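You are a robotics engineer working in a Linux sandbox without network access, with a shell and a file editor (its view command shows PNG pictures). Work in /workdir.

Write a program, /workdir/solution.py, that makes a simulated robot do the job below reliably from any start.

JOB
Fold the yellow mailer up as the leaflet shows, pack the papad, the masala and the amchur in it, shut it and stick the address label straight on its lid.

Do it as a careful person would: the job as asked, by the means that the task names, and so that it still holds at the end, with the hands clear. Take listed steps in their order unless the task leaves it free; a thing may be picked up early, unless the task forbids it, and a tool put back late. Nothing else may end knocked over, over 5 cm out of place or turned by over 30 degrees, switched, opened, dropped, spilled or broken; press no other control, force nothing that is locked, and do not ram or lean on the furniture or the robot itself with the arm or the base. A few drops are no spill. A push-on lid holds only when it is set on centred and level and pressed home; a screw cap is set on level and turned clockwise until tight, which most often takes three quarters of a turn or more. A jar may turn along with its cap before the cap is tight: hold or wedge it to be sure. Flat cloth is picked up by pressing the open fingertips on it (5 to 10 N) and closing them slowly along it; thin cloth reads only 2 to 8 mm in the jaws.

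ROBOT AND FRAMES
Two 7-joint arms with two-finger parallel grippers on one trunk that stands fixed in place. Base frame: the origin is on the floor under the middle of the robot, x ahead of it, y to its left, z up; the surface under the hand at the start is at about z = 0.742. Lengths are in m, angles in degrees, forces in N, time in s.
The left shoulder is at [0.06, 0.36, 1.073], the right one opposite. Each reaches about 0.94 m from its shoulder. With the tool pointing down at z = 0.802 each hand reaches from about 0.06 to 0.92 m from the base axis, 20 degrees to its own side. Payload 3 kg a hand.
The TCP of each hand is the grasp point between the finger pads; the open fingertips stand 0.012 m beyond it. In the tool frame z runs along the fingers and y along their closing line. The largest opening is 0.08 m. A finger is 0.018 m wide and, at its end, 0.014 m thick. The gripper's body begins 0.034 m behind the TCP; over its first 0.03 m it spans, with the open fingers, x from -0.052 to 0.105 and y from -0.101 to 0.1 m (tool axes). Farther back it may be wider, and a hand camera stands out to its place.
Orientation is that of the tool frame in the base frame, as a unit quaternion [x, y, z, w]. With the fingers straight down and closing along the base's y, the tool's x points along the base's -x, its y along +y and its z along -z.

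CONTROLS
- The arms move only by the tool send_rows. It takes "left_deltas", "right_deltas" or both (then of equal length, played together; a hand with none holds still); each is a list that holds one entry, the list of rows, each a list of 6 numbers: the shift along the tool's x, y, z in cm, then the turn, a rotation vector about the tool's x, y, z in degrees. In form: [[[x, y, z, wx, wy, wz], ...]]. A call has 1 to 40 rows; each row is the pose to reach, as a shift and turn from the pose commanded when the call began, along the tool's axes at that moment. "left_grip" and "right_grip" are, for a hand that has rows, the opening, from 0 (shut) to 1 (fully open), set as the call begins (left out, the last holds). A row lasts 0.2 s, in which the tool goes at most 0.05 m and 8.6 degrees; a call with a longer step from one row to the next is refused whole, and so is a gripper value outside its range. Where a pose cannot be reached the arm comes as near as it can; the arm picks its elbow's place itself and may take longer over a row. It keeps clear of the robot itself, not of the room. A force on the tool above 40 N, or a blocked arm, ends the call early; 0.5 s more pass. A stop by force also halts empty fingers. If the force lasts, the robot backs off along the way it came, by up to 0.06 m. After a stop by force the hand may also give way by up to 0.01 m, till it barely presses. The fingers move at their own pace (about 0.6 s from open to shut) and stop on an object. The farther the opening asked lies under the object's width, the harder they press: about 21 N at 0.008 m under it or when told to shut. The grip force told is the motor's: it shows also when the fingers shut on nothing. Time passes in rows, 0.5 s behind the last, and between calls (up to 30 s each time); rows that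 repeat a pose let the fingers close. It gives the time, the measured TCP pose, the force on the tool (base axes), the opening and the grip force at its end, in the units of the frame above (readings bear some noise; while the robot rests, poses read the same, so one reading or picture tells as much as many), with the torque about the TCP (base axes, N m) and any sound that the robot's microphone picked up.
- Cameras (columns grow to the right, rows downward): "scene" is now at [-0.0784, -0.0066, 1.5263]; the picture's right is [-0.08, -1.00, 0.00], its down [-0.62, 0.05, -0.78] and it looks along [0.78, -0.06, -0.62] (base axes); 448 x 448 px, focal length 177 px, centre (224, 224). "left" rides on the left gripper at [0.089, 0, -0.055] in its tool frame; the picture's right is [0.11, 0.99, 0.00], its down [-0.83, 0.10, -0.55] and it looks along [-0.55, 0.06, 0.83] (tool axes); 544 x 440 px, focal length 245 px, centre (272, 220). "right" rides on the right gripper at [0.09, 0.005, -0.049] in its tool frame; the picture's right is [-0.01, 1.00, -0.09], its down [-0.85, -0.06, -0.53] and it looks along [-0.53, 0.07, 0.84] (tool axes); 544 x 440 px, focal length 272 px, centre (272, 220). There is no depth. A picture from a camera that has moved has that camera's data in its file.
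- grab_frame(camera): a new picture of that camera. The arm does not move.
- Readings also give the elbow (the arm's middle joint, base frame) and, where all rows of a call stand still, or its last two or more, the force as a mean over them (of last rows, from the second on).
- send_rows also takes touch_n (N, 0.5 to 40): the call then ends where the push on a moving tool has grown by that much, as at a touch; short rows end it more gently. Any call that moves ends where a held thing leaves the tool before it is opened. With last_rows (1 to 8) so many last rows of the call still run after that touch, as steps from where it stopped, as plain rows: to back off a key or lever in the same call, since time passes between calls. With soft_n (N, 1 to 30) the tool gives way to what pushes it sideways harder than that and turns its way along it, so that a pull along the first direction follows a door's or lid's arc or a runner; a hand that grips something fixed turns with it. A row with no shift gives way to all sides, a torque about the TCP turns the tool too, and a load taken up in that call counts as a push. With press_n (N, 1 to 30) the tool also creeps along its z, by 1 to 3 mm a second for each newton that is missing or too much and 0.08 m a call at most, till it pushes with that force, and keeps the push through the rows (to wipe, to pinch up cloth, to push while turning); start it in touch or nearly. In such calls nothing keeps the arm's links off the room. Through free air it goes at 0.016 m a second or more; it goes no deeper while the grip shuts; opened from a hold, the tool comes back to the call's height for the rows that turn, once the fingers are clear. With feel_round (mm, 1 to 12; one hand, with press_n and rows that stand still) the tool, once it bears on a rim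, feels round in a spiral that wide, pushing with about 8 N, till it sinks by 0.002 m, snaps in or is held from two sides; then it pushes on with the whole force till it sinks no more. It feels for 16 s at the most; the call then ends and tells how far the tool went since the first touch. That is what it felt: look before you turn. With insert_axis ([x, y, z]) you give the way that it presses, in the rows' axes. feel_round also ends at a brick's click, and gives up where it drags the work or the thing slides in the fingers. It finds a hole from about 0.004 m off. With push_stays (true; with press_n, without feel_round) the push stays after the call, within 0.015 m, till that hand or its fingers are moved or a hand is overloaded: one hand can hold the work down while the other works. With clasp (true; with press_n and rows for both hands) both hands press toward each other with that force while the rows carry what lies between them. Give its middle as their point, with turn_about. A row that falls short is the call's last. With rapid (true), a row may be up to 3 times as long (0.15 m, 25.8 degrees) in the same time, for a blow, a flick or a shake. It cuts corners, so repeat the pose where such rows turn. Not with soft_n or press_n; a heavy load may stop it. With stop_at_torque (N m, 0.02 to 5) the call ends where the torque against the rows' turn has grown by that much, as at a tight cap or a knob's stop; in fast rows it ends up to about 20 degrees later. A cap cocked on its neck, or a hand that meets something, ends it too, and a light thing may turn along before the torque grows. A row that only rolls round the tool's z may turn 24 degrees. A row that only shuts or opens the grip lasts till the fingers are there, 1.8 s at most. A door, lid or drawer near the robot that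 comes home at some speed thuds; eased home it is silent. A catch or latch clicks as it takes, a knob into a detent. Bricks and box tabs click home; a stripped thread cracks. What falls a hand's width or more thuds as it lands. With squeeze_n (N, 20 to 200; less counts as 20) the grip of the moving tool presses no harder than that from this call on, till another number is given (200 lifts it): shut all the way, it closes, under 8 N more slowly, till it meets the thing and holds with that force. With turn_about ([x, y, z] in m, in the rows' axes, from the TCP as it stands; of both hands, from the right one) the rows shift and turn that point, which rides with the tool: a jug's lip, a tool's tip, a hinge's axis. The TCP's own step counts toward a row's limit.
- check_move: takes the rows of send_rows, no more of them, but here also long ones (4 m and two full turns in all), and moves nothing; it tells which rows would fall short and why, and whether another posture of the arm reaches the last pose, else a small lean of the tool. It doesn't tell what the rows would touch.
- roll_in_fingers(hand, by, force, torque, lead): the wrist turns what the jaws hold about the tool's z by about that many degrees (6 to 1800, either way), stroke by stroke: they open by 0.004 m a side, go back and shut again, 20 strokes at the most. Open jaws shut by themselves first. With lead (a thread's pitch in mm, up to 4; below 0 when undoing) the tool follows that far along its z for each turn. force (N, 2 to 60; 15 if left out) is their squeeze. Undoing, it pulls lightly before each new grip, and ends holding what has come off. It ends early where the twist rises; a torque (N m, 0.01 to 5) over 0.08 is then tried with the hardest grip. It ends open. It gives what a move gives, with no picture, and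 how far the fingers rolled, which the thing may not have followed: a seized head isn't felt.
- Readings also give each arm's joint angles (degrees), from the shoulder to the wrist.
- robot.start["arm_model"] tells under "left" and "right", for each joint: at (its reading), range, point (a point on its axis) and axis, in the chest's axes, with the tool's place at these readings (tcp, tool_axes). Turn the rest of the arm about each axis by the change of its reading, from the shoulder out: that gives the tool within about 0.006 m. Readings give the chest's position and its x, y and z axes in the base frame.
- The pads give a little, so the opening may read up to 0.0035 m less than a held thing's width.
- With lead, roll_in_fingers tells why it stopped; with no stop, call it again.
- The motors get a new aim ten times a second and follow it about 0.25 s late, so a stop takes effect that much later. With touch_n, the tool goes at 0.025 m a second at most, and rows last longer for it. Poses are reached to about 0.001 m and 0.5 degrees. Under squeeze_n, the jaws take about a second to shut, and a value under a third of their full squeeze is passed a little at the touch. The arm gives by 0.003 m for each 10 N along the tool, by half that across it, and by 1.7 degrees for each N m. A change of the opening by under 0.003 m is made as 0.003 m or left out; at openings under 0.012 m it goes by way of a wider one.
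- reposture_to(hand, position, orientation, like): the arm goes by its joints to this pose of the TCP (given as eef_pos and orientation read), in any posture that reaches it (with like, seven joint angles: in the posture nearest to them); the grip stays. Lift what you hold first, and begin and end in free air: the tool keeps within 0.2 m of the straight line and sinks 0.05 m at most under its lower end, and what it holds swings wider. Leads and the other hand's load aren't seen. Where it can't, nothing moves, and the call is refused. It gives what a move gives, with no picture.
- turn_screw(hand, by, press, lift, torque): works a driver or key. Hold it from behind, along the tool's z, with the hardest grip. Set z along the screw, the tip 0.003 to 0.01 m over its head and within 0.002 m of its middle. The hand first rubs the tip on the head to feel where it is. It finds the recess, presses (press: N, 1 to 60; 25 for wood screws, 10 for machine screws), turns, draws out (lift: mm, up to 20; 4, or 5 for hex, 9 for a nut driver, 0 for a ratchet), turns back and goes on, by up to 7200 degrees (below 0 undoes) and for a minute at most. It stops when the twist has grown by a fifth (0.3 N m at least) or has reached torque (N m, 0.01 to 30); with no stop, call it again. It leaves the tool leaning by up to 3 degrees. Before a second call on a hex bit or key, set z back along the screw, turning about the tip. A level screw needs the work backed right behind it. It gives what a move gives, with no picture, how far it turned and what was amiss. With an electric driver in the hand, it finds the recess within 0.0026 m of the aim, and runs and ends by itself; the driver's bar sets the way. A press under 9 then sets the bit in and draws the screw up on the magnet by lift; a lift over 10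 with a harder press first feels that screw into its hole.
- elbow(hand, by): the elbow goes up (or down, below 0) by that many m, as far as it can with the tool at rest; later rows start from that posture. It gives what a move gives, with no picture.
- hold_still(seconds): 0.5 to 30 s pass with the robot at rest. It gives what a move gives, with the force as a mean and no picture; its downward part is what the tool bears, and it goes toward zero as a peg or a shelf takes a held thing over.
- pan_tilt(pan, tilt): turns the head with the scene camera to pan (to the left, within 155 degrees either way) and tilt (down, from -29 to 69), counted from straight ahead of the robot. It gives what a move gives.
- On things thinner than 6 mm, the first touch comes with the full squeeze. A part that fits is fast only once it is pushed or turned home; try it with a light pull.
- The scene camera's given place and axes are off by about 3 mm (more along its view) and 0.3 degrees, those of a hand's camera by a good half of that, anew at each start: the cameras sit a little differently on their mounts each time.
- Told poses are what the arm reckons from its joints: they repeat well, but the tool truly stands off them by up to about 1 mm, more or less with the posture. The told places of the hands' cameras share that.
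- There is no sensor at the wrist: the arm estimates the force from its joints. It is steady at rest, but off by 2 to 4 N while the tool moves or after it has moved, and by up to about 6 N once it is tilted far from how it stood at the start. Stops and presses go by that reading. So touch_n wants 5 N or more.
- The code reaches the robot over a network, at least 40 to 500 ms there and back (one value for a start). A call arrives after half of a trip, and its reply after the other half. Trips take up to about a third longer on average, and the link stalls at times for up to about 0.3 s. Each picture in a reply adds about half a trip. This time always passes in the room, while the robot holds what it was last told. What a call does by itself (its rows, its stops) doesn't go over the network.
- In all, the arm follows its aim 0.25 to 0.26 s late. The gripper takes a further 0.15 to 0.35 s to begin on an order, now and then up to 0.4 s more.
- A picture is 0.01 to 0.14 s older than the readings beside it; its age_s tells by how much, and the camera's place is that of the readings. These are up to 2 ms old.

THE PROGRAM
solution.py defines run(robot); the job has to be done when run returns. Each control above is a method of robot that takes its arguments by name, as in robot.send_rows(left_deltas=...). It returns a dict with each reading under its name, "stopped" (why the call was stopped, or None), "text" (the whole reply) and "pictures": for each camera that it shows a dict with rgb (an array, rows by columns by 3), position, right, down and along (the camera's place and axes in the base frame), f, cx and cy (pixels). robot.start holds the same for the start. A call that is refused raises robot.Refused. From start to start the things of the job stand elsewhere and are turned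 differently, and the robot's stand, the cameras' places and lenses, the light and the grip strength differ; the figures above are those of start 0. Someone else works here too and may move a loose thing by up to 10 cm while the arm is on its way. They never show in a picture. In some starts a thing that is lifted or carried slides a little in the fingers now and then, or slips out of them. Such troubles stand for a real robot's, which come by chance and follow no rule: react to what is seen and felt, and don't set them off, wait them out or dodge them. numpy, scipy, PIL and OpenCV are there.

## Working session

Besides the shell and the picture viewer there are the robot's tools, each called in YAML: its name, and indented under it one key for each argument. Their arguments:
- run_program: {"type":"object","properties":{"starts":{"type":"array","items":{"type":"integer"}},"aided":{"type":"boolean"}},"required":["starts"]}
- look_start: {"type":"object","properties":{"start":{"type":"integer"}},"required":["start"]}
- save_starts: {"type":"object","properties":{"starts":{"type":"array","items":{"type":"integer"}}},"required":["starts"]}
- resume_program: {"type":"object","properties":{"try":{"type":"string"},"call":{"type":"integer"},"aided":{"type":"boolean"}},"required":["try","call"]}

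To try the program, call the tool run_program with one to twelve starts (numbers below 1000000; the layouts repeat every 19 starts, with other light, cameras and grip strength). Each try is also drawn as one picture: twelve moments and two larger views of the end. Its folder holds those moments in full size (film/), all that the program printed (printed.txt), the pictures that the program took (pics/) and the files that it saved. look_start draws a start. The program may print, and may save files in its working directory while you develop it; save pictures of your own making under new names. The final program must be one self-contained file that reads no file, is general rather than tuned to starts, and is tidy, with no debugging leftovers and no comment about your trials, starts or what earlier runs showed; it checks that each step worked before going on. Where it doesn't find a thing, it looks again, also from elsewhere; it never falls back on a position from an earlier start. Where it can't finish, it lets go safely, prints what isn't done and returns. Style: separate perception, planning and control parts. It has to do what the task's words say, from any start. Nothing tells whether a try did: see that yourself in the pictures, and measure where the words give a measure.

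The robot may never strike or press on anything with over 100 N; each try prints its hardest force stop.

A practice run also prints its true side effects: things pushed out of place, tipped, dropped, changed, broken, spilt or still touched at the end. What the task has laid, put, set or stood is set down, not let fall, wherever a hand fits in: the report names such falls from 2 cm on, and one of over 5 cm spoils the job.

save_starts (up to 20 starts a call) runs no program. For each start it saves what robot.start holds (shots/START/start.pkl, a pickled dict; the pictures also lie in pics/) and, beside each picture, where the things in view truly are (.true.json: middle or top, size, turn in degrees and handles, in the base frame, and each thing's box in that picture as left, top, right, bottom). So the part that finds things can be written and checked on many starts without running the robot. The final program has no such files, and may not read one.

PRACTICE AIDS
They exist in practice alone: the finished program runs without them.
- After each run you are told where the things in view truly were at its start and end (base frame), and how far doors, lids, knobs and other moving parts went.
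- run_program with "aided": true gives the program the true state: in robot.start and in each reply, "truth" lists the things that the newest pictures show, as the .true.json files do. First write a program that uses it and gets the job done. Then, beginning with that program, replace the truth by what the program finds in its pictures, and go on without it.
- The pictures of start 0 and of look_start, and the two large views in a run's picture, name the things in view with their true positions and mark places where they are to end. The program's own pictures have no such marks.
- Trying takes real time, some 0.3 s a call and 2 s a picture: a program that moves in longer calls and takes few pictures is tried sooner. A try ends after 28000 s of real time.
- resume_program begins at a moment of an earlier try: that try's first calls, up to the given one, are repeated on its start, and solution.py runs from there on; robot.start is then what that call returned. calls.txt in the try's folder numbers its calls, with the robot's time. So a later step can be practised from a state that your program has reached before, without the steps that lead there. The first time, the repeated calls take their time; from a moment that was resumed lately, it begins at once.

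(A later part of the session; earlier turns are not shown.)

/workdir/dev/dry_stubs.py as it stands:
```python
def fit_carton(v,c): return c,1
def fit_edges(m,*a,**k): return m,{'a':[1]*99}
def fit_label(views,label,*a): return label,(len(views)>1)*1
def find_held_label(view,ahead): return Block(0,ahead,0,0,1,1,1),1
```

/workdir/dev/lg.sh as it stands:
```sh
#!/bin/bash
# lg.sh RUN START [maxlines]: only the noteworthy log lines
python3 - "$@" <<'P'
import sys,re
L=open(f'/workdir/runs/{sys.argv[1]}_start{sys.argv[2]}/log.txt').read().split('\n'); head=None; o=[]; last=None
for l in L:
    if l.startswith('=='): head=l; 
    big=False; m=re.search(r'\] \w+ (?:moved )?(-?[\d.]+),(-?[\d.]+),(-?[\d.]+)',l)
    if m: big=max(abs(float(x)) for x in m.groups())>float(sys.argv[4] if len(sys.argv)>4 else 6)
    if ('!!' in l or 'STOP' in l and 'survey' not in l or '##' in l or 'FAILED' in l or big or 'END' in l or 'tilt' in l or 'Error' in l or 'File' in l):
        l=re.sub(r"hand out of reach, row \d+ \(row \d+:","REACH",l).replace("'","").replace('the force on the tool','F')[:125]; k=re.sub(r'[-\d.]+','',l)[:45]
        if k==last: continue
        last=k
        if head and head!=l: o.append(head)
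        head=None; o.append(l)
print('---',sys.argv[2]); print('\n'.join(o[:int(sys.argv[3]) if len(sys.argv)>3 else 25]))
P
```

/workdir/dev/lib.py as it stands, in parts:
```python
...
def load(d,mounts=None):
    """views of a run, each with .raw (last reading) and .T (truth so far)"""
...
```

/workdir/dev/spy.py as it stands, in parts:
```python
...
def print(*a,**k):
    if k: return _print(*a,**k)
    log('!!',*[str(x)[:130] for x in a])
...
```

```bash
cd /workdir && cat src/b_fit.py
```

```text
# ======================================================================================
# Perception
# ======================================================================================

MOUNT_SPREAD = np.array([0.002, 0.002, 0.003, 0.2, 0.2, 0.2])   # how far a camera may sit off its told place


class View:
    """A picture with its camera; `mount` corrects the camera's told place, `robot` are balls that hide things."""

    def __init__(self, camera, picture, mount=None, robot=None):
        self.camera = camera
        self.rgb = cv2.GaussianBlur(np.asarray(picture['rgb'], np.float32), (0, 0), 0.6)
        self.focal = picture['f']
        self.centre = np.array([picture['cx'], picture['cy']]) - 0.5
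        self.told = np.array(picture['position']), np.array([picture[key] for key in ('right', 'down', 'along')])
        self.mount = np.zeros(6) if mount is None else mount
        self.robot = np.zeros((0, 4)) if robot is None else robot

    @property
    def eye(self):
        return self.told[0] + self.mount[:3] @ self.told[1]

    def within(self, origin, axes):
        """The same view for points that are given in another frame."""
        view = copy.copy(self)
        view.told = (self.told[0] - origin) @ axes, self.told[1] @ axes
        view.robot = np.c_[(self.robot[:, :3] - origin) @ axes, self.robot[:, 3]]
        return view

    def pixels(self, points, nudge=0):
        mount = self.mount + nudge
        seen = ((points - self.told[0]) @ self.told[1].T - mount[:3]) @ turn(mount[3:])
        return self.centre + self.focal * seen[..., :2] / np.maximum(seen[..., 2:], 1e-3)

    def shows(self, points):
        """Which points lie in the picture and not behind the robot."""
        at = self.pixels(points)
        clear = np.all((at > 3) & (at < np.array(self.rgb.shape[1::-1]) - 4), -1)
        rays, far = unit(points - self.eye), np.linalg.norm(points - self.eye, axis=-1)
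        for ball in self.robot:
            middle = ball[:3] - self.eye
            if np.linalg.norm(middle) > ball[3] + 0.02:
                along = rays @ middle
                clear &= (along < 0) | (along > far) | (middle @ middle - along ** 2 > ball[3] ** 2)
        return clear

    def sample(self, at):
        if not at.size:
            return np.zeros(at.shape[:-1] + (3,))
        rows = np.clip(at, -9, 9999).astype(np.float32).reshape(-1, at.shape[-2], 2)
        colours = cv2.remap(self.rgb, rows, None, cv2.INTER_LINEAR, borderMode=cv2.BORDER_REPLICATE)
        return colours.reshape(at.shape[:-1] + (3,))

    def colours(self, points):
        return self.sample(self.pixels(points))


def plane_grid(low, high, cell):
    axes = [np.arange(a, b, cell) for a, b in zip(low, high)]
    return np.stack(np.meshgrid(*axes, indexing='ij'), -1)


def slab_corners(model):
    """The corners of all slabs: first those of one face, then those of the other."""
    slabs = model.slabs().values()
    return np.vstack([outline + side * half for side in (1, -1) for outline, half in slabs])


def first_hit(slabs, eye, points):
    """For each slab and point, where the ray from the eye meets the slab (1 is at the point)."""
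    rays, hits = points - eye, []
    for outline, half in slabs:
        sides = rays @ np.cross(outline - eye, np.roll(outline, -1, 0) - eye).T
        reach = (outline[0] - eye) @ half / (rays @ half + 1e-15)
        hits.append(np.where((np.all(sides > 0, -1) | np.all(sides < 0, -1)) & (reach > 0), reach, np.inf))
    return np.array(hits)


class Contour:
    """Points along the edges that one view shows of a model: its silhouette, and other edges that are no creases."""

    def __init__(self, model, view, spacing, only=None):
        self.view = view
        names, slabs = np.array(list(model.slabs())), list(model.slabs().values())
        sizes = [len(outline) for outline, _ in slabs]
        middle = np.vstack([outline for outline, _ in slabs])
        follower = np.concatenate([np.roll(np.arange(n), -1) + at - n for n, at in zip(sizes, np.cumsum(sizes))])
        counts = (np.linalg.norm(middle[follower] - middle, axis=1) / spacing).astype(int)
        start = np.repeat(np.arange(len(middle)), counts)
        end, slab = follower[start], np.repeat(np.arange(len(slabs)), sizes)[start]
        share = np.concatenate([(np.arange(n) + 0.5) / max(n, 1) for n in counts])[:, None]
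        half = np.array([half for _, half in slabs])[slab]
        along = unit(middle[end] - middle[start])
        points = middle[start] + share * (middle[end] - middle[start])
        to_eye = unit(view.eye - points)
        cut = (cdist(points, points) + (slab[:, None] == slab)).min(1) > 0.55 * spacing
        facing = np.sum(unit(half) * to_eye, 1)
        side = np.sign(facing)
        points = points + side[:, None] * half
        beyond = 0.004 * unit(np.cross(along, to_eye)) * side[:, None]
        hits = first_hit(slabs, view.eye, np.array([points + share * beyond for share in (-0.5, 0.3, 1)]))
        hits[slab, :, np.arange(len(slab))] = np.inf
        inside, outside = hits[:, 0].min(0), hits[:, 1:].min((0, 1))
        keep = view.shows(points) & (np.abs(facing) > 0.12) & (inside > 1) & (np.isinf(outside) | cut & (outside > 1))
        if only is not None:
            keep &= np.isin(names[slab], only)
        other_face = len(middle) * (side < 0)
        self.start, self.end = (start + other_face)[keep], (end + other_face)[keep]
        self.share, self.facing, self.names = share[keep], side[keep, None], names[slab][keep]
        self.points, self.beyond = points[keep], beyond[keep]

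    def pixels(self, corners, nudge=0, further=0):
        return self.view.pixels(corners[self.start] + (self.share + further) * (corners[self.end] - corners[self.start]),
                                nudge)

    def match(self, corners, tone, reach):
        """Looks across each edge point for a drop in tone. Returns pixels, normals, offsets and weights."""
        at = self.pixels(corners)
        along = unit(self.pixels(corners, further=0.01) - at)
        normal = np.c_[-along[:, 1], along[:, 0]] * self.facing
        steps = np.arange(-2.5 * reach - 2, 2.5 * reach + 2.01, 0.5)
        line = at[:, None] + steps[:, None] * normal[:, None]
        colours = np.mean([self.view.sample(line + k * along[:, None]) for k in (-1.2, 0, 1.2)], 0)
        drop, steps = np.maximum(tone(self.view, colours), 0), steps[2:-2]
        peak = np.zeros_like(drop, bool)
        peak[:, 1:-1] = (drop[:, 1:-1] > drop[:, :-2]) & (drop[:, 1:-1] >= drop[:, 2:])
        before, after = np.roll(drop, 1, 1), np.roll(drop, -1, 1)
        place = steps + 0.25 * peak * (after - before) / (2 * drop - before - after + 1e-9)
        votes = peak * drop ** 3 / (1 + drop ** 3) * np.sqrt(drop / (drop.max(1, keepdims=True) + 1e-9))
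        votes = votes * np.exp(-0.5 * (place / reach) ** 2)
        return at, normal, (votes * place).sum(1) / (votes.sum(1) + 1e-9), votes.max(1)


def fit_edges(model, spreads, views, tone, reaches=(8, 5, 3, 2, 1.3, 1, 1), spacing=0.005, only=None, mounts=()):
    """Moves the values named in `spreads` till the model's edges lie on those in the views.

    The mounts of the cameras named in `mounts` are corrected too, in place.
    Returns the model and, for each slab, how well each of its visible edge points was found (0 to 1).
    """
    names, spread = list(spreads), np.array(list(spreads.values()))
    moved = np.zeros(len(names) + 6 * len(mounts))
    for reach in reaches:
        corners = slab_corners(model)
        varied = [slab_corners(model.but(**{name: model.get(name) + 0.01 * spreads[name]})) for name in names]
        normal_matrix, pull, found = np.eye(len(moved)), -moved, {}
        for view in views:
            contour = Contour(model, view, spacing, only)
            if not len(contour.start):
                continue
            at, normal, offset, weight = contour.match(corners, tone, reach)
            changed = [contour.pixels(other) for other in varied]
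            for camera in mounts:
                changed += [contour.pixels(corners, nudge * (camera == view.camera))
                            for nudge in np.diag(0.01 * MOUNT_SPREAD)]
            slope = np.sum((np.array(changed) - at) * normal, -1) / 0.01
            normal_matrix += slope * weight @ slope.T / (reach + 1) ** 2
            pull += slope * weight @ offset / (reach + 1) ** 2
            for name in set(contour.names):
                found.setdefault(name, []).extend(weight[contour.names == name])
        step = np.linalg.solve(normal_matrix, pull)
        moved += step
        model = model.but(**{name: model.get(name) + by for name, by in zip(names, step[:len(names)] * spread)})
        for camera, by in zip(mounts, step[len(names):].reshape(-1, 6)):
            next(view for view in views if view.camera == camera).mount[:] += by * MOUNT_SPREAD
    return model, found


def quality(found, least=40):
    weights = sum(found.values(), [])
    return sum(weights) / max(len(weights), least)


def falls(values):
    return values[:, :-4] - values[:, 4:]


def card_tone(rgb):
    return np.maximum(np.minimum(rgb[..., 0], rgb[..., 1]) - 0.65 * rgb[..., 2], 0) + 15


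def blank_edge(view, colours):
    tone = card_tone(colours) + 0.3 * colours[..., 1]
    return falls(tone) / (0.1 * tone.mean(1, keepdims=True))


def find_blank(view, guess, spreads):
    """Searches a view for the flat blank at any place and turn. Returns it and the quality of the match."""
    cell, half = 0.005, 64
    grid = plane_grid((0.0, -0.95), (1.3, 0.75), cell)
    points = lift(grid, guess.z + CARD)
    slope = np.stack(np.gradient(cv2.GaussianBlur(np.log(card_tone(view.colours(points))), (0, 0), 1)), -1)
    slope *= (view.shows(points) / (np.linalg.norm(slope, axis=-1) + 0.08))[..., None]
    slope = cv2.GaussianBlur(slope.astype(np.float32), (0, 0), 2)
    tries = []
    for yaw in range(0, 360, 6):
        shape = np.zeros((2 * half + 1,) * 2, np.float32)
        for outline, _ in guess.but(x=0, y=0, yaw=yaw).slabs().values():
            cv2.fillConvexPoly(shape, np.round(outline[:, 1::-1] / cell + half).astype(np.int32), 1)
        score = cv2.matchTemplate(slope, np.stack(np.gradient(shape), -1), cv2.TM_CCORR)
        row, column = np.unravel_index(score.argmax(), score.shape)
        tries.append((score.max(), *grid[row + half, column + half], wrap(yaw)))
    fits = [fit_edges(guess.but(x=x, y=y, yaw=yaw), spreads, [view], blank_edge)
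            for _, x, y, yaw in sorted(tries)[-4:]]
    return max(((model, quality(found, 200)) for model, found in fits), key=lambda fit: fit[1])


SPRINGY = ['front', 'back', 'lid', 'flap'] + [f'{side}_{part}' for side in HANDS for part in ('front_ear', 'back_ear', 'wing')]


def card_edge(view, colours):
    yellow = np.maximum(colours[..., :2].min(-1) - colours[..., 2], 0) + 30
    return np.maximum(blank_edge(view, colours), falls(yellow) / (0.2 * yellow.mean(1, keepdims=True)))


def search_place(box, views, reach=0.112, swing=36):
    """The place, within a distance and a turn of where the mailer was, at which its outline shows best."""
    shifts = lift(plane_grid((-reach, -reach), (reach + 1e-4,) * 2, 0.008).reshape(-1, 1, 2), 0)
    turns, scores = np.arange(-swing, swing + 1, 4), 0
    for view in views:
        contour = Contour(box, view, 0.012)
        pairs = contour.points + np.array([-2, 2])[:, None, None, None] * contour.beyond - box.origin
        tones = np.log([card_tone(view.colours(pairs @ rz(angle).T + box.origin + shifts)) + 20 for angle in turns])
        scores = scores + np.clip(tones[:, 0] - tones[:, 1], -0.5, 0.5).sum(-1)
    angle, shift = np.unravel_index(scores.argmax(), scores.shape)
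    return box.but(x=box.x + shifts[shift, 0, 0], y=box.y + shifts[shift, 0, 1], yaw=box.yaw + turns[angle])


def any_edge(view, colours):
    return np.linalg.norm(falls(colours), axis=-1) / (0.06 * np.linalg.norm(colours.mean(1, keepdims=True), axis=-1) + 3)


def panel_quality(box, views, name):
    """How well the edges show of a panel and of all that hangs on it."""
    corners, panels = slab_corners(box), box.carried_by(name)
    weights = np.concatenate([Contour(box, view, 0.005, panels).match(corners, any_edge, 1.5)[3] for view in views])
    return (weights.sum() + 4) / (len(weights) + 10)


def fit_mailer(box, views, loose=()):
    """Fits the mailer's place and hinges. Those named in `loose` are searched for if they are not where they should be."""
    spreads = dict(x=0.005, y=0.005, yaw=3, **dict.fromkeys(SPRINGY, 4))
    box, found = fit_edges(box, spreads, views, card_edge, (5, 3, 2, 1.3, 1))
    for name in loose:
        if panel_quality(box, views, name) < 0.58:
            turned = [box.but(**{name: angle}) for angle in range(0, 111, 5)]
            box, found = fit_mailer(max(turned, key=lambda model: panel_quality(model, views, name)), views)
    return box, found


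def follow_mailer(box, views, loose):
    """Finds the mailer again, even if it has been moved. Returns it and the quality of the match."""
    fits = [fit_mailer(guess, views, loose) for guess in (box, search_place(box, views))]
    return max(((model, quality(found, 150)) for model, found in fits), key=lambda fit: fit[1])
```

```bash
cd /workdir && cat tmp/t2.py; cat dev/trk.py; cat dev/trkeval.py; python3 dev/calls.py 071_2 62 80 r
```

```text
exec(open('/workdir/dev/trk.py').read())
ims=[]
def crop(v,t,k=4,r=(95,85)):
    im=draw(v,[t],k,card_edge,rot=False); c=np.clip(v.pixels(t.to_base((0,0,0.02))),r,np.array(v.rgb.shape[1::-1])-r).astype(int)
    return im[(c[1]-r[1])*k:(c[1]+r[1])*k,(c[0]-r[0])*k:(c[0]+r[0])*k][::-1,::-1]
for n,w,views,prior,e,t,A,T in tracks(sys.argv[1],[int(a) for a in sys.argv[2:]]):
    t,_=fit_mailer(t,views)
    ims+=[crop(v,t) for v in views[:2]]
sheet(ims,2)
exec(open('/workdir/dev/lib.py').read())
ANGLE={'front wall':'front','back wall':'back','lid':'lid','tuck flap':'flap'}
for h_ in HANDS: ANGLE.update({f'{h_} {a}':f'{h_}_{b}' for a,b in (('outer wall','outer'),('wall top','rim'),('inner wall','inner'),('front ear','front_ear'),('back ear','back_ear'),('lid wing','wing'))})
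def short(k): return ''.join(w[0] for w in k.split('_')) if '_' in k else k[:2]
_s=start(0); ARMS={h:ArmModel(_s['arm_model'][h],_s['chest position']) for h in HANDS}
def tracks(run,only=None):
    """yields (n, where, views, prior, expected, truth pose+angles, fresh angle names)"""
    d='/workdir/runs/'+run.replace('_','_start'); R=[json.loads(l) for l in open(d+'/raw.jsonl')]
    fs=sorted([f for f in glob.glob(d+'/pics/*.png') if '/000_' not in f],key=lambda f:int(os.path.basename(f).split('_')[0])); P=dict(zip([r['n'] for r in R if r['call']=='grab_frame'],fs))
    f=open(d+'/tracks.pkl','rb')
    while 1:
        try: n0,n1,prior,e,box,mounts=pickle.load(f)
        except EOFError: return
        if only and n1 not in only or n0+1 not in P: continue
        last=[r for r in R[:n0] if 'left_eef_pos' in r][-1]
        balls=np.vstack([hand_balls(pose_of(np.array(last[h+'_eef_pos']),Rotation.from_quat(last[h+'_orientation']).as_matrix(),0),last[h+'_gripper_width']) for h in HANDS]+[ARMS[h].balls(np.array(last[h+'_joint angles'])) for h in HANDS])
        views=[View(P[n][:-4].split('_')[-1],pic(P[n]),mounts[P[n][:-4].split('_')[-1]],balls) for n in range(n0+1,n1+1) if n in P]
        T={t['name'].replace('yellow mailer ',''):t for r in R[n0:n1] for t in r.get('truth',[])}; prior=Mailer(**prior); A={ANGLE[k]:T[k]['now'] for k in ANGLE if k in T}
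        t=prior.but(**e).but(**A)
        if 'yellow mailer' in T: m=T['yellow mailer']; t=t.but(x=m['centre'][0],y=m['centre'][1],yaw=m['yaw'])
        else:
            k=[k for k in ('front wall','back wall','left outer wall','right outer wall') if k in T]
            if k: dd=np.mean([np.array(T[q]['centre'])-t.slabs()[ANGLE[q]][0].mean(0) for q in k],0); t=t.but(x=t.x+dd[0],y=t.y+dd[1])
        yield n1,'/'.join(w.split('+')[0].replace('fold_','') for w in R[n0]['where'] if not w.startswith('track')),views,prior,e,t,A,T
"""chain evaluation: trkeval.py run [n...]; env TH"""
exec(open('/workdir/dev/trk.py').read())
TH=float(os.environ.get('TH',1.6))
for run in sys.argv[1].split(','):
  b=last=None; E=[];t0=time.time()
  for n,w,views,prior,e,t,A,T in tracks(run,[int(a) for a in sys.argv[2:]]):
    if b is None or sys.argv[2:]: b=prior
    elif np.linalg.norm(prior.origin-last.origin)>0.004 or abs(wrap(prior.yaw-last.yaw))>2: b=b.but(x=prior.x,y=prior.y,yaw=prior.yaw)
    b,q=follow_mailer(b.but(**e),views); last=t
    d=t.to_local(b.origin)*1000; y=wrap(b.yaw-t.yaw); E.append((*d[:2],y,q))
    bad=[f'{short(k)}={b.get(k):.0f}/{A[k]:.0f}' for k in A if abs(b.get(k)-A[k])>(5 if k in SPRINGY else 18)]
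    if bad or max(abs(d[0]),abs(d[1]),abs(y)*1.5)>TH or q<0.6: print(' ',n,w[:12],f'{d[0]:.1f},{d[1]:.1f},{y:.1f} q{q:.2f}',*bad)
  E=np.array(E); print(run,len(E),'mean',E.mean(0).round(2),'sd',E.std(0).round(2),f'{(time.time()-t0)/len(E):.1f}s')
L/2 95.5 W/2 50.7 H 54.0
63 fold_front+2 r:99.8,-200.0,99.7 F-0,0,-1 w79.8/0
64 press+1 r:99.9,-200.1,99.7 F-0,0,-2 w79.8/0
65 press+2 r:99.9,-200.3,99.9 F-0,0,-2 w79.8/0
66 fold_front+5 r:99.8,-200.0,99.8 F-0,0,-2 w79.8/0
67 feel_table+2 r:35.3,-164.5,-2.9 F-0,0,-1 w79.8/0
68 feel_table+6 r:35.4,-164.4,1.2 F1,1,-0 w79.8/0
69 feel_edge+4 r:35.1,-157.4,1.1 F2,-6,1 w78.9/0
70 pry+5 r:36.6,-150.5,27.3 F5,-12,-3 w78.3/0 M1,3 t4 b=4 f=17
71 pry+7 r:35.0,-177.5,14.5 F-0,2,-1 w79.8/0 M1,2 t0 b=0 f=3
72 fold_front+7 r:34.9,-177.3,14.5 F-0,2,-1 w79.8/0
76 press+1 r:31.8,-177.5,14.5 F-0,1,-1 w79.8/0
77 press+2 r:31.8,-177.7,14.7 F-0,1,-1 w79.8/0
78 fold_front+12 r:31.8,-177.6,14.6 F-0,1,-1 w79.8/0
79 fold_front+13 r:59.6,-162.7,2.1 F0,0,-0 w79.8/0
80 fold_front+14 r:59.5,-71.8,29.9 F-2,-1,6 w79.5/0 M1,9 t0 f=128
```

```bash
cd /workdir && cat tmp/t5.py; rm -f tmp/a.png; python3 tmp/t5.py 071_2:75,071_2:88; for s in 4 6 9 11 13 15 17; do python3 dev/calls.py 071_$s 1 200 r | grep -E "pry\+5|feel_" | head -4 | grep -v "r:[0-9.]*,-[0-9][0-9]\.[0-9],"; done
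```

```text
exec(open('/workdir/dev/trk.py').read())
ims=[]
for a in sys.argv[1:]:
  run,ns=a.split(':')
  for n,w,views,prior,e,t,A,T in tracks(run,[int(a) for a in ns.split(',')]):
    ims+=[draw(v,[],1) for v in views]
sheet(ims,3)
95 feel_table+2 r:34.5,-178.3,-0.0 F0,-2,8 w79.8/0
96 feel_edge+4 r:35.1,-171.3,0.7 F1,-8,4 w78.7/0
97 pry+5 r:35.4,-161.4,34.0 F2,-11,1 w78.2/0 f=31
68 feel_table+2 r:34.5,-170.7,-2.4 F1,-4,2 w79.9/0
69 feel_table+6 r:34.5,-171.1,0.7 F1,-4,-0 w79.9/0
70 feel_edge+4 r:35.3,-163.4,1.1 F3,-8,2 w78.9/0
71 pry+5 r:36.2,-153.9,31.6 F2,-12,-2 w78.9/0 f=30
116 feel_table+2 r:34.4,-174.7,0.0 F-1,0,5 w79.8/0
117 feel_edge+4 r:34.9,-167.2,0.8 F2,-8,2 w79.1/0
118 pry+5 r:35.3,-157.4,31.2 F3,-9,-3 w78.9/0 M0,2 t0 f=30
114 feel_table+2 r:34.8,-168.9,0.2 F1,-1,7 w79.4/0 M0,2 t0
115 feel_edge+4 r:34.9,-161.5,1.0 F1,-7,2 w79.0/0 M0,2 t0
116 pry+5 r:36.0,-151.7,28.4 F3,-7,-5 w79.0/0 M0,5 t0 f=28
122 feel_table+2 r:36.3,-166.0,-3.1 F-0,-0,0 w79.5/0
123 feel_table+6 r:36.0,-166.2,0.7 F-0,-0,-1 w79.5/0
124 feel_edge+4 r:35.6,-159.2,1.2 F0,-10,4 w78.2/0
125 pry+5 r:37.3,-150.0,27.2 F0,-9,-0 w78.2/0 M-1,4 t0 f=27
127 feel_table+2 r:34.7,-166.4,0.2 F-0,-5,6 w79.5/0
128 feel_edge+4 r:35.1,-159.2,1.2 F-1,-8,1 w78.9/0
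129 pry+5 r:36.9,-151.1,26.6 F4,-9,-2 w78.9/0 M1,2 t0 f=29
131 feel_table+2 r:34.5,-172.4,0.2 F1,-3,8 w78.5/0
132 feel_edge+4 r:34.5,-165.6,0.7 F1,-6,1 w78.0/0
133 pry+5 r:35.5,-157.0,29.1 F4,-10,-0 w77.2/0 f=29Traceback (most recent call last):
  File "/workdir/tmp/t5.py", line 4, in <module>
    run,ns=a.split(':')
    ^^^^^^
ValueError: too many values to unpack (expected 2)
```

View /workdir/tmp/a.png

```text
The path /workdir/tmp/a.png does not exist. Please provide a valid path.
```

```bash
cd /workdir && rm -f tmp/a.png; python3 tmp/t5.py 071_2:75,88
```

```text
(no output)
```

View /workdir/tmp/a.png

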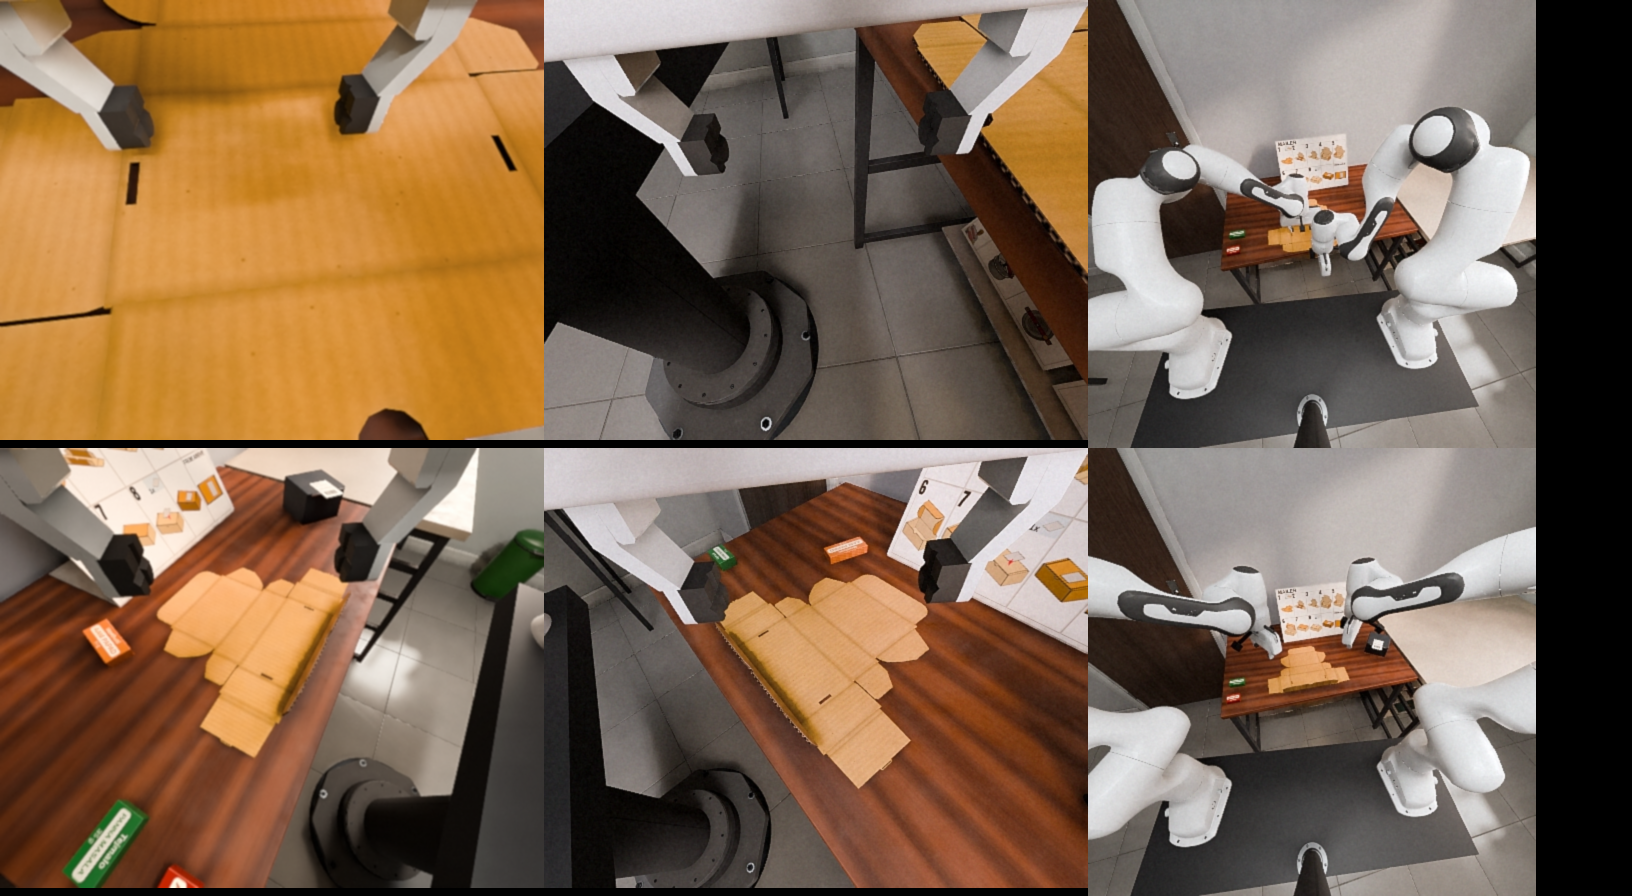

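```bash
cd /workdir && dev/lg.sh 071 13 30; cat src/d_2layout.py; python3 - <<'P'
import pickle,glob
for s in (2,4,6,9,11,13,15,17):
    o=[]
    for i in (3,9,11,14,18):
        try: d=pickle.load(open(f'runs/071_start{s}/state{i}.pkl','rb'))
        except: continue
        b=d['box']; o.append(f"{b['x']:.3f},{b['y']:.3f},{b['yaw']:.0f}")
    print(s,*o)
P
```

```text
--- 13
== 2 @67 t=133 drag
[96] STOP [slide+11, drag+8] in row 26 (right hand): F passed its limit at 4
== 9 @251 t=578 roll_side
[286] ## [clicks+3, lock+15] heard click
== 14 @415 t=874 fold_wing
[431] ## [fold_wing+6] right REACH the arm is stretched; short by 0.007 m and 3.0 degrees)
!! While trying to fold in the right wing: an arm does not reach
[479] ## [withdraw+6] right REACH the arm is stretched; short by 0.012 m and 0.0 degrees)
[505] ## [fold_wing+6] right REACH the arm is stretched; short by 0.005 m and 2.0 degrees)
!! While trying to fold in the right wing: an arm does not reach
[515] ## [withdraw+6] right REACH the arm is stretched; short by 0.012 m and 0.0 degrees)
FAILED fold in the right wing


PIVOT = np.array([0, 0.03, 0])          # the point of the blank about which it is dragged round
NEAREST, FARTHEST = 0.35, 0.765         # comfortable level distances of a wrist from its shoulder
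GRIP_HEIGHT = 0.0105                    # from the bottom of a held carton up to the fingertips
GRIP_BACK, GRIP_LEAN = 0.008, 6         # a carton is held off its middle and aslant, so that the hand clears the lid


def shortfall(value, wanted):
    return np.maximum(wanted - value, 0)


def strain(hand, wrists):
    """How far wrist places lie outside the comfortable range of an arm."""
    distance = np.linalg.norm(wrists[..., :2] - shoulder(hand), axis=-1)
    return shortfall(distance, NEAREST) + shortfall(FARTHEST, distance)


def wrist_of(pose):
    return pose[:3] - 0.207 * tool_axes(pose)[:, 2]


def ball_gap(block, balls):
    above = balls[..., 2] - block.z - block.height
    return (np.where(above > 0, np.hypot(np.maximum(block.gap(balls), 0), above), block.gap(balls)) - balls[..., 3]).min(-1)


def room_gap(room, balls):
    """The room that sets of balls leave to the feeder and to the leaflet, which leans back."""
    sheared = balls.copy()
    sheared[..., :2] -= 0.5 * (balls[..., 2:3] - room.table.z) * rz(room.leaflet.yaw)[:2, 1]
    return np.minimum(ball_gap(room.feeder, balls), ball_gap(room.leaflet, sheared))


def set_out(places, points):
    """Points (or balls) given about the origin, at each of many places [x, y, yaw]."""
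    c, s = np.cos(np.radians(places[..., 2:])), np.sin(np.radians(places[..., 2:]))
    out = np.broadcast_to(points, places.shape[:-1] + points.shape).copy()
    out[..., 0] = places[..., :1] + c * points[:, 0] - s * points[:, 1]
    out[..., 1] = places[..., 1:2] + s * points[:, 0] + c * points[:, 1]
    return out


def blank_balls(box, filled):
    """The flat blank about the origin, as points on its outline and, if filled, all over it."""
    outlines = [outline for outline, _ in replace(box, x=0, y=0, yaw=0, angles={}).slabs().values()]
    points = np.vstack([np.linspace(outline, np.roll(outline, 1, 0), 4, endpoint=False).reshape(-1, 3) for outline in outlines])
    points = points[np.argsort(-np.linalg.norm((points - PIVOT)[:, :2], axis=1))]
    points = points[np.unique(np.round(points / 0.025), axis=0, return_index=True)[1]]
    if filled:
        return lift(np.vstack([points] + [outline.mean(0) for outline in outlines]), 0)
    return lift(points[np.linalg.norm((points - PIVOT)[:, :2], axis=1) > 0.135], 0)


def work_balls(box):
    """What the blank and the working hands take up about the origin."""
    balls = np.vstack([hand_balls(pose, opening) for _, pose, opening in working_poses(box.but(x=0, y=0, yaw=0))])
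    return np.vstack([balls, blank_balls(box, True)])


def plan_stations(box, room, cartons):
    """Places [x, y, yaw] of the mailer at which all the work can be done, the best first."""
    box = box.but(x=0, y=0, yaw=0, front=82, back=82)
    spots = room.table.to_base(lift(plane_grid((-0.3, -0.23), (0.2, -0.05), 0.01), 0)).reshape(-1, 3)[:, :2]
    places = np.vstack([lift(spots, yaw) for yaw in range(-90, -54, 5)])
    cost = ((places[:, 2] + 75) / 15) ** 2 + ((places[:, 0] - 0.56) / 0.1) ** 2 + (places[:, 1] / 0.15) ** 2
    for hand in HANDS:
        wrists = np.array([wrist_of(pose) for worker, pose, _ in working_poses(box) if worker == hand])
        cost += (strain(hand, set_out(places, wrists)).max(1) / 0.015) ** 2
    pressed = [tip_of(panel_hold(box, 'right')) + (0, v, 0) for v in (-0.04, 0.04)] + [(-box.length / 2 - 0.07, 0, 0)]
    cost += (shortfall(-room.table.gap(set_out(places, np.vstack([box.corners(), pressed]))).max(1), 0.035) / 0.01) ** 2
    places, cost = places[np.argsort(cost)[:2000]], np.sort(cost)[:2000]
    balls = set_out(places, work_balls(box))
    cost += (shortfall(room_gap(room, balls), 0.03) / 0.008) ** 2
    cost += sum(1.0 * (ball_gap(carton, balls) < 0.02) for carton in cartons.values())
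    return places[np.argsort(cost)], np.sort(cost)


def plan_drag(box, station, room, cartons):
    """The places [x, y, yaw] through which the flat blank goes to its station: shift, turn, shift."""
    start, goal = box.to_base(PIVOT)[:2], set_out(station, PIVOT[None])[0, :2]
    spots = np.vstack([np.linspace(start, goal, 5), plane_grid(np.minimum(start, goal) - 0.1,
                                                               np.maximum(start, goal) + 0.1, 0.025).reshape(-1, 2)])
    change = wrap(station[2] - box.yaw)
    turns = [change] + [change - math.copysign(360, change)] * int(abs(change) > 130)
    corners = np.array([[(*start, 0), (*spot, first * angle), (*spot, second * angle), (*goal, angle)]
                        for spot in spots for angle in turns
                        for first, second in ((0, 0), (0.5, 0.5), (1, 1), (0, 1), (0, 0.6), (0.3, 0.7))]) + (0, 0, box.yaw)
    ways = np.concatenate([np.linspace(corners[:, k], corners[:, k + 1], 9, axis=1)[:, 1:] for k in range(3)], 1)
    balls = set_out(ways, blank_balls(box, False) - np.r_[PIVOT, 0])
    cost = np.linalg.norm(np.diff(corners, axis=1) * (1, 1, 0.003), axis=-1).sum(1) / 0.1
    for gap, wanted, scale in ((room_gap(room, balls), 0.025, 0.005), (-room.table.gap(ways), 0.11, 0.01)):
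        cost += ((shortfall(gap, min(wanted, gap[0, -1])) / scale) ** 2).mean(1)
    cost += sum(1.5 * (ball_gap(carton, balls).min(1) < 0.012) for carton in cartons.values())
    way = np.array(between(corners[cost.argmin()], (90, 90, 0.2)))
    way = way[np.r_[True, np.abs(np.diff(way, axis=0)).sum(1) > 1e-6]]
    return np.c_[set_out(way, -PIVOT[None])[:, 0, :2], way[:, 2]]


def drag_poses(box, way, height):
    """Both hands' poses, pressing on the blank either side of its pivot, as it goes along a way."""
    across = np.array([*cs(-90 - (box.yaw + way[-1, 2]) / 2), 0])
    twist = math.degrees(math.atan2(across[1], across[0]))
    twist -= 360 * round((box.yaw + 90 + twist) / 360)
    return {hand: [at(box.but(x=x, y=y, yaw=yaw), PIVOT + s * 0.1 * across + UP * height, twist + s * 90, s * 10 * across[:2])
                   for x, y, yaw in way] for hand, s in SIGN.items()}


def grip_pose(carton, hand):
    """The jaws across a carton's width, the wrist near the middle of its roll."""
    easy = bearing(hand, carton.origin) + 20 * SIGN[hand]
    yaw = easy + wrap(carton.yaw - easy, 180)
    along = np.array([*cs(yaw), 0])
    return tip_pose(carton.origin - GRIP_BACK * along + UP * GRIP_HEIGHT, yaw, -GRIP_LEAN * along[:2])


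def finger_room(carton, opening, others):
    """The room that the fingertips, open either side of a carton, leave to other things."""
    spots = [(u, side * (opening / 2 + FINGER), 0) for u in np.linspace(-0.018, 0.018, 7) for side in (-1, 1)]
    return min([other.gap(carton.to_base(spots)).min() for other in others if other is not carton], default=1)


def grip_opening(carton, others):
    openings = carton.width + np.array([0.022, 0.016, 0.011, 0.007])
    return next((opening for opening in openings if finger_room(carton, opening, others) > 0.003), openings[-1])


def grip_cost(carton, hand, room, others):
    pose = grip_pose(carton, hand)
    balls = hand_balls(pose, carton.width + 0.024)
    gap = min([room_gap(room, balls)] + [ball_gap(other, balls) for other in others])
    return (strain(hand, wrist_of(pose)) / 0.02) ** 2 + (shortfall(gap, 0.005) / 0.005) ** 2


def packing_hand(box, carton):
    return 'right' if box.to_local(carton.origin)[0] > 0 else 'left'


def standing_lid(box):
    """The room that the lid and its wings take up while the box stands open."""
    return Block(*box.to_base((0, box.width / 2 + 0.01, 0)), box.yaw, box.length + 2 * box.height - 0.03, 0.04, 0.23)


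def plan_parking(carton, box, room, others, taken):
    """Where to put a carton, clear of the balls `taken`, till it is packed: (cost, hand, place)."""
    spots = room.table.to_base(lift(plane_grid((-0.48, -0.28), (0.48, 0.28), 0.015), 0)).reshape(-1, 3)
    spots = spots[room.table.gap(spots) < -0.04]
    spots = spots[(cdist(spots + UP * 0.01, taken[:, :3]) - taken[:, 3]).min(1) > 0.035]
    places = np.vstack([lift(spots[:, :2], room.table.yaw + twist) for twist in (-45, 0, 45, 90)])
    outline = np.vstack([SQUARE, SQUARE * (0, 1)]) * (carton.length, carton.width)
    points = set_out(places, lift(outline, carton.z + 0.01))
    free = (cdist(points.reshape(-1, 3), taken[:, :3]) - taken[:, 3]).min(1).reshape(points.shape[:2])
    free = np.min([free, 0.01 - room.table.gap(points)] + [other.gap(points) - 0.01 for other in others], (0, 2))
    costs = (shortfall(free, 0.03) / 0.008) ** 2 + np.linalg.norm(places[:, :2] - carton.origin[:2], axis=1) / 0.3
    best = math.inf, None, None
    for hand in HANDS:
        reach = (strain(hand, wrist_of(grip_pose(carton, hand))) / 0.02) ** 2
        bounds = costs + reach + (shortfall(0.03, strain(hand, places)) / 0.02) ** 2
        for index in np.argsort(bounds)[:150]:
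            if bounds[index] >= best[0]:
                break
            place = carton.but(**dict(zip(('x', 'y', 'yaw'), places[index])))
            cost = (costs[index] + reach + grip_cost(place, hand, room, others)
                    + grip_cost(place, packing_hand(box, place), room, [standing_lid(box)]))
            if cost < best[0]:
                best = cost, hand, place
    return best


def plan_layout(box, room, cartons):
    """The station, and the cartons to be put out of the way first: (station, [(name, hand, place)])."""
    stations, costs = plan_stations(box, room, cartons)
    plans = []
    while len(stations) and len(plans) < 4 and not any(plan[0] < costs[0] + 3 for plan in plans):
        station, cost, moves, lying = stations[0], costs[0], [], dict(cartons)
        placed = box.but(x=station[0], y=station[1], yaw=station[2])
        swept = set_out(plan_drag(box, station, room, cartons), blank_balls(box, True) - (0, 0, 0, 0.008)).reshape(-1, 4)
        swept = swept[np.unique(np.round(swept / 0.012), axis=0, return_index=True)[1]]
        taken = np.vstack([swept, set_out(station, work_balls(box.but(front=82, back=82)))])
        taken = taken[taken[:, 2] - taken[:, 3] < box.z + 0.05]
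        for name, carton in sorted(cartons.items(), key=lambda item: -finger_room(item[1], 0.06, cartons.values())):
            if ball_gap(carton, taken) < 0.02 or grip_cost(carton, packing_hand(placed, carton), room,
                                                          [standing_lid(placed)]) > 4:
                others = [lying[key] for key in lying if key != name]
                extra, hand, lying[name] = plan_parking(carton, placed, room, others, taken)
                cost += extra
                if hand is None:
                    break
                moves.append((name, hand, lying[name]))
        plans.append((cost, station, moves))
        distinct = np.linalg.norm((stations - station) * (1, 1, 0.004), axis=1) > 0.05
        stations, costs = stations[distinct], costs[distinct]
    return min(plans, key=lambda plan: plan[0])
2 0.498,-0.048,-88 0.507,-0.048,-83 0.544,-0.028,-75 0.549,-0.031,-74
4 0.518,0.012,-67
6 0.460,-0.053,-78
9 0.545,-0.120,-76 0.549,-0.122,-74 0.548,-0.124,-73 0.549,-0.127,-73 0.551,-0.126,-74
11 0.573,-0.144,-68 0.578,-0.145,-65 0.583,-0.146,-65 0.584,-0.149,-65 0.585,-0.148,-65
13 0.678,0.105,-74 0.680,0.104,-69 0.682,0.102,-68 0.683,0.100,-69
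15 0.454,-0.058,-67 0.456,-0.060,-65 0.459,-0.061,-65 0.459,-0.063,-65 0.460,-0.061,-65
17 0.467,-0.076,-67 0.470,-0.076,-65 0.471,-0.075,-65 0.472,-0.076,-65 0.474,-0.075,-66
```

```bash
cd /workdir && python3 dev/calls.py 071_13 416 440 rj | cut -c1-150; cat dev/dry2.py; grep -n "class ArmModel" -A75 src/a_geometry.py
```

```text
L/2 85.5 W/2 52.4 H 55.0
416 reposture+5 r:175.5,-49.2,269.6 F-2,-0,-0 w79.9/0 j-19,54,68,77,-48,85,-23 li=87 lo=90 lt=92 rfe=90 ro=90 rt=80
417 ready+5 r:230.2,-39.4,120.2 F-2,-0,-1 w79.9/0 j-24,62,60,85,-57,66,-19 ri=99
421 hold_wall+2 r:229.6,-40.2,119.9 F-1,-0,-1 w79.9/0 j-23,63,60,84,-57,67,-20 b=89 f=90 lbe=89
422 bear+6 r:229.7,-40.3,119.9 F-1,-0,-1 w79.9/0 j-23,63,60,84,-57,67,-20
423 bear+6 r:229.7,-40.4,119.9 F-1,-1,-1 w79.9/0 j-23,63,60,84,-57,67,-20
424 bear+6 r:229.6,-40.5,120.0 F-1,-1,-1 w79.9/0 j-23,63,60,84,-57,67,-20
425 hold_wall+4 r:229.7,-40.5,120.1 F-1,-1,-1 w79.9/0 j-23,63,60,84,-57,67,-20
426 bear+6 r:229.6,-40.7,120.2 F-1,-1,-1 w79.9/0 j-23,63,60,84,-57,67,-20
427 bear+6 r:229.6,-40.7,120.3 F-1,-1,-1 w79.9/0 j-23,63,60,84,-57,67,-20
431 fold_wing+6 r:198.5,49.3,83.9 F-2,0,-2 w79.9/0 j1,88,59,26,-31,79,-12 lfe=90
432 fold_wing+6 r:197.6,49.7,84.0 F-2,0,-1 w79.9/0 j1,88,58,26,-31,79,-12
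433 fold_wing+6 r:198.3,49.4,84.3 F-1,-0,-2 w79.9/0 j1,86,55,28,-28,78,-11
434 fold_wing+6 r:198.1,49.2,83.9 F-1,-1,-2 w79.9/0 j1,86,55,28,-28,78,-11
435 fold_wing+6 r:197.5,49.5,83.4 F-3,0,-2 w79.9/0 j1,87,55,27,-27,78,-11
436 fold_wing+6 r:195.8,49.4,82.3 F-1,-0,-1 w79.9/0 j2,87,55,27,-27,78,-11
437 fold_wing+6 r:194.3,49.5,81.9 F-1,0,-2 w79.9/0 j1,87,55,28,-27,78,-10
438 fold_wing+6 r:193.2,49.7,82.6 F-2,0,-2 w79.9/0 j2,87,55,27,-27,78,-10
439 fold_wing+7 r:184.6,49.4,80.2 F-2,-1,-2 w79.9/0 j3,88,56,24,-26,79,-9
440 fold_wing+7 r:181.1,49.6,80.0 F-2,-1,-0 w79.9/0 j3,88,55,26,-25,78,-8
"""dry run of the new code: dry2.py starts..."""
exec(open('/workdir/dev/lib.py').read())
for f in sorted(glob.glob('/workdir/src/[ef]_*.py')): exec(compile(open(f).read(),f,'exec'))
import kin
def slab_gap(slabs,P):
    out={}
    for k,(o,half) in slabs.items():
        n=unit(half); e=np.roll(o,-1,0)-o; w=unit(np.cross(e,n)); side=((P[:,None]-o)*w).sum(-1).max(1)
        out[k]=np.hypot(np.maximum(side,0),np.maximum(np.abs((P-o[0])@n)-0.0015,0)).min()
    return out
class Fake:
    class Refused(Exception): pass
    def __init__(s,n):
        s.start=start(n); s.j={h:np.array(s.start[h+'_joint angles']) for h in HANDS}
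        s.p={h:(np.array(s.start[h+'_eef_pos']),Rotation.from_quat(s.start[h+'_orientation']).as_matrix()) for h in HANDS}
        s.w={h:0.08 for h in HANDS}; s.n=s.t=0; s.bad={}
    def reply(s):
        r={'stopped':None,'time':s.t,'heard':1,'chest position':s.start['chest position']}
        for h in HANDS: r.update({h+'_eef_pos':s.p[h][0],h+'_orientation':Rotation.from_matrix(s.p[h][1]).as_quat(),h+'_force':[0,0,25],h+'_gripper_width':s.w[h],h+'_joint angles':s.j[h]})
        return r
    def hold_still(s,seconds): s.t+=seconds; return s.reply()
    def pan_tilt(s,**k): return s.reply()
    def grab_frame(s,camera): return s.start
    def reposture_to(s,hand,position,orientation,like):
        s.p[hand]=np.array(position),Rotation.from_quat(orientation).as_matrix(); s.j[hand]=np.array(like); return s.reply()
    def note(s,k,v):
        f=sys._getframe(2); w=[]
        while f.f_code.co_name!='attempt' and f.f_back: w.append(f); f=f.f_back
        f=w[-1]; d=s.bad.setdefault(f'{f.f_code.co_name}+{f.f_lineno-f.f_code.co_firstlineno}',{}); d[k]=min(d.get(k,999),round(v))
    def send_rows(s,**a):
        s.n+=1; hs=[h for h in HANDS if h+'_deltas' in a]; p0=dict(s.p); N=len(a[hs[0]+'_deltas'][0]); s.t+=N*0.2+0.8; job=s.job
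        for h in hs: s.w[h]=0.04 if a.get('squeeze_n')==20 else a.get(h+'_grip',s.w[h]/0.08)*0.08
        slabs={k:v for k,v in job.box.slabs().items() if v[0][:,2].max()>job.box.z+0.02}
        for i in range(N):
            for h in hs:
                row=np.array(a[h+'_deltas'][0][i]); p,R=p0[h]; s.p[h]=(p+R@row[:3]/100,R@Rotation.from_rotvec(np.radians(row[3:])).as_matrix())
                j,e=kin.ik(h,s.j[h],*s.p[h],it=30)
                if e>0.002: s.note(h[0]+' REACH',-e*1000)
                else: s.j[h]=j
                rg=np.array(kin.AM[h]['range']); m=np.minimum(s.j[h]-rg[:,0],rg[:,1]-s.j[h])
                if m.min()<3: s.note(f'{h[0]} j{m.argmin()+1}',m.min())
            if i%2==0 or i==N-1:
                parts={h:kin.parts(h,s.j[h],s.w[h]) for h in HANDS}
                if np.linalg.norm(s.p['left'][0]-s.p['right'][0])<0.4:
                    d=kin.pairs(parts['left'],parts['right']); k=min(d,key=d.get)
                    if d[k]<0.012: s.note('-'.join(k),d[k]*1000)
                for h in hs:
                    B=hand_balls(pose_of(*s.p[h],0),s.w[h]); g=room_gap(job.room,B)
                    if g<0.005: s.note(h[0]+' room',g*1000)
                    for name,(P,r) in (parts[h].items() if os.environ.get('CARD') else ()):
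                        if name=='fing' and (a[h+'_deltas'][0][i]==a[h+'_deltas'][0][i-1] or np.linalg.norm(np.subtract(a[h+'_deltas'][0][i],a[h+'_deltas'][0][max(i-1,0)])[:3])<2.0) or name[:2] in('l5','l6'): continue
                        for k,g in slab_gap(slabs,P).items():
                            if g-r<(0.008 if name=='fing' else 0.002): s.note(f'{h[0]} {name}/{k}',(g-r)*1000)
        f=sys._getframe(1); w=[]
        while f.f_code.co_name!='attempt' and f.f_back: w.append(f); f=f.f_back
        if os.environ.get('J') and os.environ['J'] in w[-1].f_code.co_name: print(*[f'{f.f_code.co_name}+{f.f_lineno-f.f_code.co_firstlineno}' for f in w[-2:]],*[h[0]+str(s.j[h].round().astype(int).tolist()) for h in hs])
        return s.reply()
class Dry(Job):
    def attempt(s,title,step,worked=None):
        step()
        if worked: worked()
    def packed(s,name): s.watch()
    def survey(s):
        n=s.n; s.box=Mailer(**pickle.load(open('/workdir/tmp/cal.pkl','rb'))[n][0]); tb,lf,fd,s.label=[Block(**b) for b in pickle.load(open('/workdir/tmp/room.pkl','rb'))[n]]; s.room=Room(tb,lf,fd)
        s.cartons={k:tblock(truth(n)[k]) for k in CARTONS}; c=s.box.origin
        s.arms.move({h:np.array([min(c[0],0.6),c[1]-SIGN[h]*0.35,c[2]+0.26,0,15,0]) for h in HANDS})
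    def track(s,**e): s.box=s.box.but(**e); s.views=[s.arms.look('left')]; return s.box
    def find_carton(s,name,hand): s.go(hand,carton_watch_pose(s.cartons[name].origin,hand,0,0.14),JAWS); return s.cartons[name]
    def feel_edge(s,hand,f): s.go(hand,f(0)); return 0
exec(open('/workdir/dev/dry_stubs.py').read())
_pl=plan_layout
def plan_layout(box,room,cartons):
    f=f'/workdir/tmp/plan{n}.pkl'
    if not os.path.exists(f): c,s,m=_pl(box,room,cartons); pickle.dump((c,s,[(a,b,vars(p)) for a,b,p in m]),open(f,'wb'))
    c,s,m=pickle.load(open(f,'rb')); return c,s,[(a,b,Block(**p)) for a,b,p in m]
exec(os.environ.get('SET',''))
for n in map(int,sys.argv[1:]):
    r=Fake(n); job=r.job=Dry(r); job.n=n
    try:
        for a in job.steps(): job.attempt(*a)
    except Failed as e: print('FAILED',e)
    M={}
    for k,d in r.bad.items():
        for a,b in d.items(): e=M.setdefault(k.split('+')[0].replace('fold_',''),{}); a='arm' if '-' in a and not os.environ.get('V') else a; e[a]=min(e.get(a,(999,)),(b,k.split('+')[1]))
    print(n,np.round(job.station,2).tolist(),' | '.join(k+': '+', '.join(f'{a} {b}@{c}' for a,(b,c) in d.items()) for k,d in M.items()))
124:class ArmModel:
125-    """The kinematics of one arm."""
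126-
127-    def __init__(self, told, chest):
128-        self.zero, self.range = np.array(told['at']), np.array(told['range'])
129-        self.points = np.array(told['point'] + [told['tcp']]) + chest
130-        self.axes, self.tool = unit(told['axis']), np.array(told['tool_axes']).T
131-
132-    def place(self, joints):
133-        """The places of the joints and the TCP, the joints' axes, and the tool's axes."""
134-        turned, shift, points, axes = np.eye(3), np.zeros(3), [], []
135-        for point, axis, angle in zip(self.points, self.axes, joints - self.zero):
136-            points.append(turned @ point + shift)
137-            axes.append(turned @ axis)
138-            step = turn(axis * angle)
139-            turned, shift = turned @ step, shift + turned @ (point - step @ point)
140-        return np.array(points + [turned @ self.points[-1] + shift]), np.array(axes), turned @ self.tool
141-
142-    def reach(self, pose, joints, elbow=None):
143-        """The joint angles nearest to `joints` that give a pose, or None.
144-
145-        `elbow` is how far the elbow is to stand to the left of the line from the shoulder to the wrist.
146-        """
147-        for _ in range(40):
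148-            points, axes, tool = self.place(joints)
149-            error = np.r_[pose[:3] - points[-1], Rotation.from_matrix(tool_axes(pose) @ tool.T).as_rotvec()]
150-            slope = np.vstack([np.cross(axes, points[-1] - points[:-1]).T, axes.T])
151-            if elbow is not None:
152-                left = unit(np.cross(UP, points[5] - points[0]))
153-                error = np.r_[error, elbow - (points[3] - points[0]) @ left]
154-                slope = np.vstack([slope, np.cross(axes, points[3] - points[:-1]) @ left * (np.arange(7) < 3)])
155-            if np.abs(error).max() < 1e-3:
156-                return joints
157-            step = np.degrees(slope.T @ np.linalg.solve(slope @ slope.T + 1e-4 * np.eye(len(error)), error))
158-            joints = np.clip(joints + step * min(1, 25 / np.abs(step).max()), *self.range.T)
159-        return None
160-
161-    def balls(self, joints):
162-        """Balls that cover the arm from the shoulder to the wrist."""
163-        points = self.place(joints)[0]
164-        return lift(np.vstack([np.linspace(points[0], points[3], 5), np.linspace(points[3], points[5], 8)[1:]]), 0.08)
165-
166-
167-@dataclass
168-class Block:
169-    """An upright cuboid: the middle of its foot, its turn and its size."""
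170-    x: float
171-    y: float
172-    z: float
173-    yaw: float
174-    length: float
175-    width: float
176-    height: float
177-
178-    @property
179-    def origin(self):
180-        return np.array([self.x, self.y, self.z])
181-
182-    def to_base(self, points):
183-        return np.asarray(points, float) @ rz(self.yaw).T + self.origin
184-
185-    def to_local(self, points):
186-        return (np.asarray(points, float) - self.origin) @ rz(self.yaw)
187-
188-    def corners(self, z=0.):
189-        return self.to_base(lift(SQUARE * (self.length, self.width), z))
190-
191-    def gap(self, points):
192-        """How far points of the plane lie outside the footprint; negative inside."""
193-        out = np.abs((points[..., :2] - (self.x, self.y)) @ rz(self.yaw)[:2, :2]) - (self.length / 2, self.width / 2)
194-        return np.linalg.norm(np.maximum(out, 0), axis=-1) + np.minimum(out.max(-1), 0)
195-
196-    def slabs(self):
197-        """Name -> (outline half way through the thickness, vector from there to one face)."""
198-        return {'body': (self.corners(self.height / 2), UP * self.height / 2)}
199-
```

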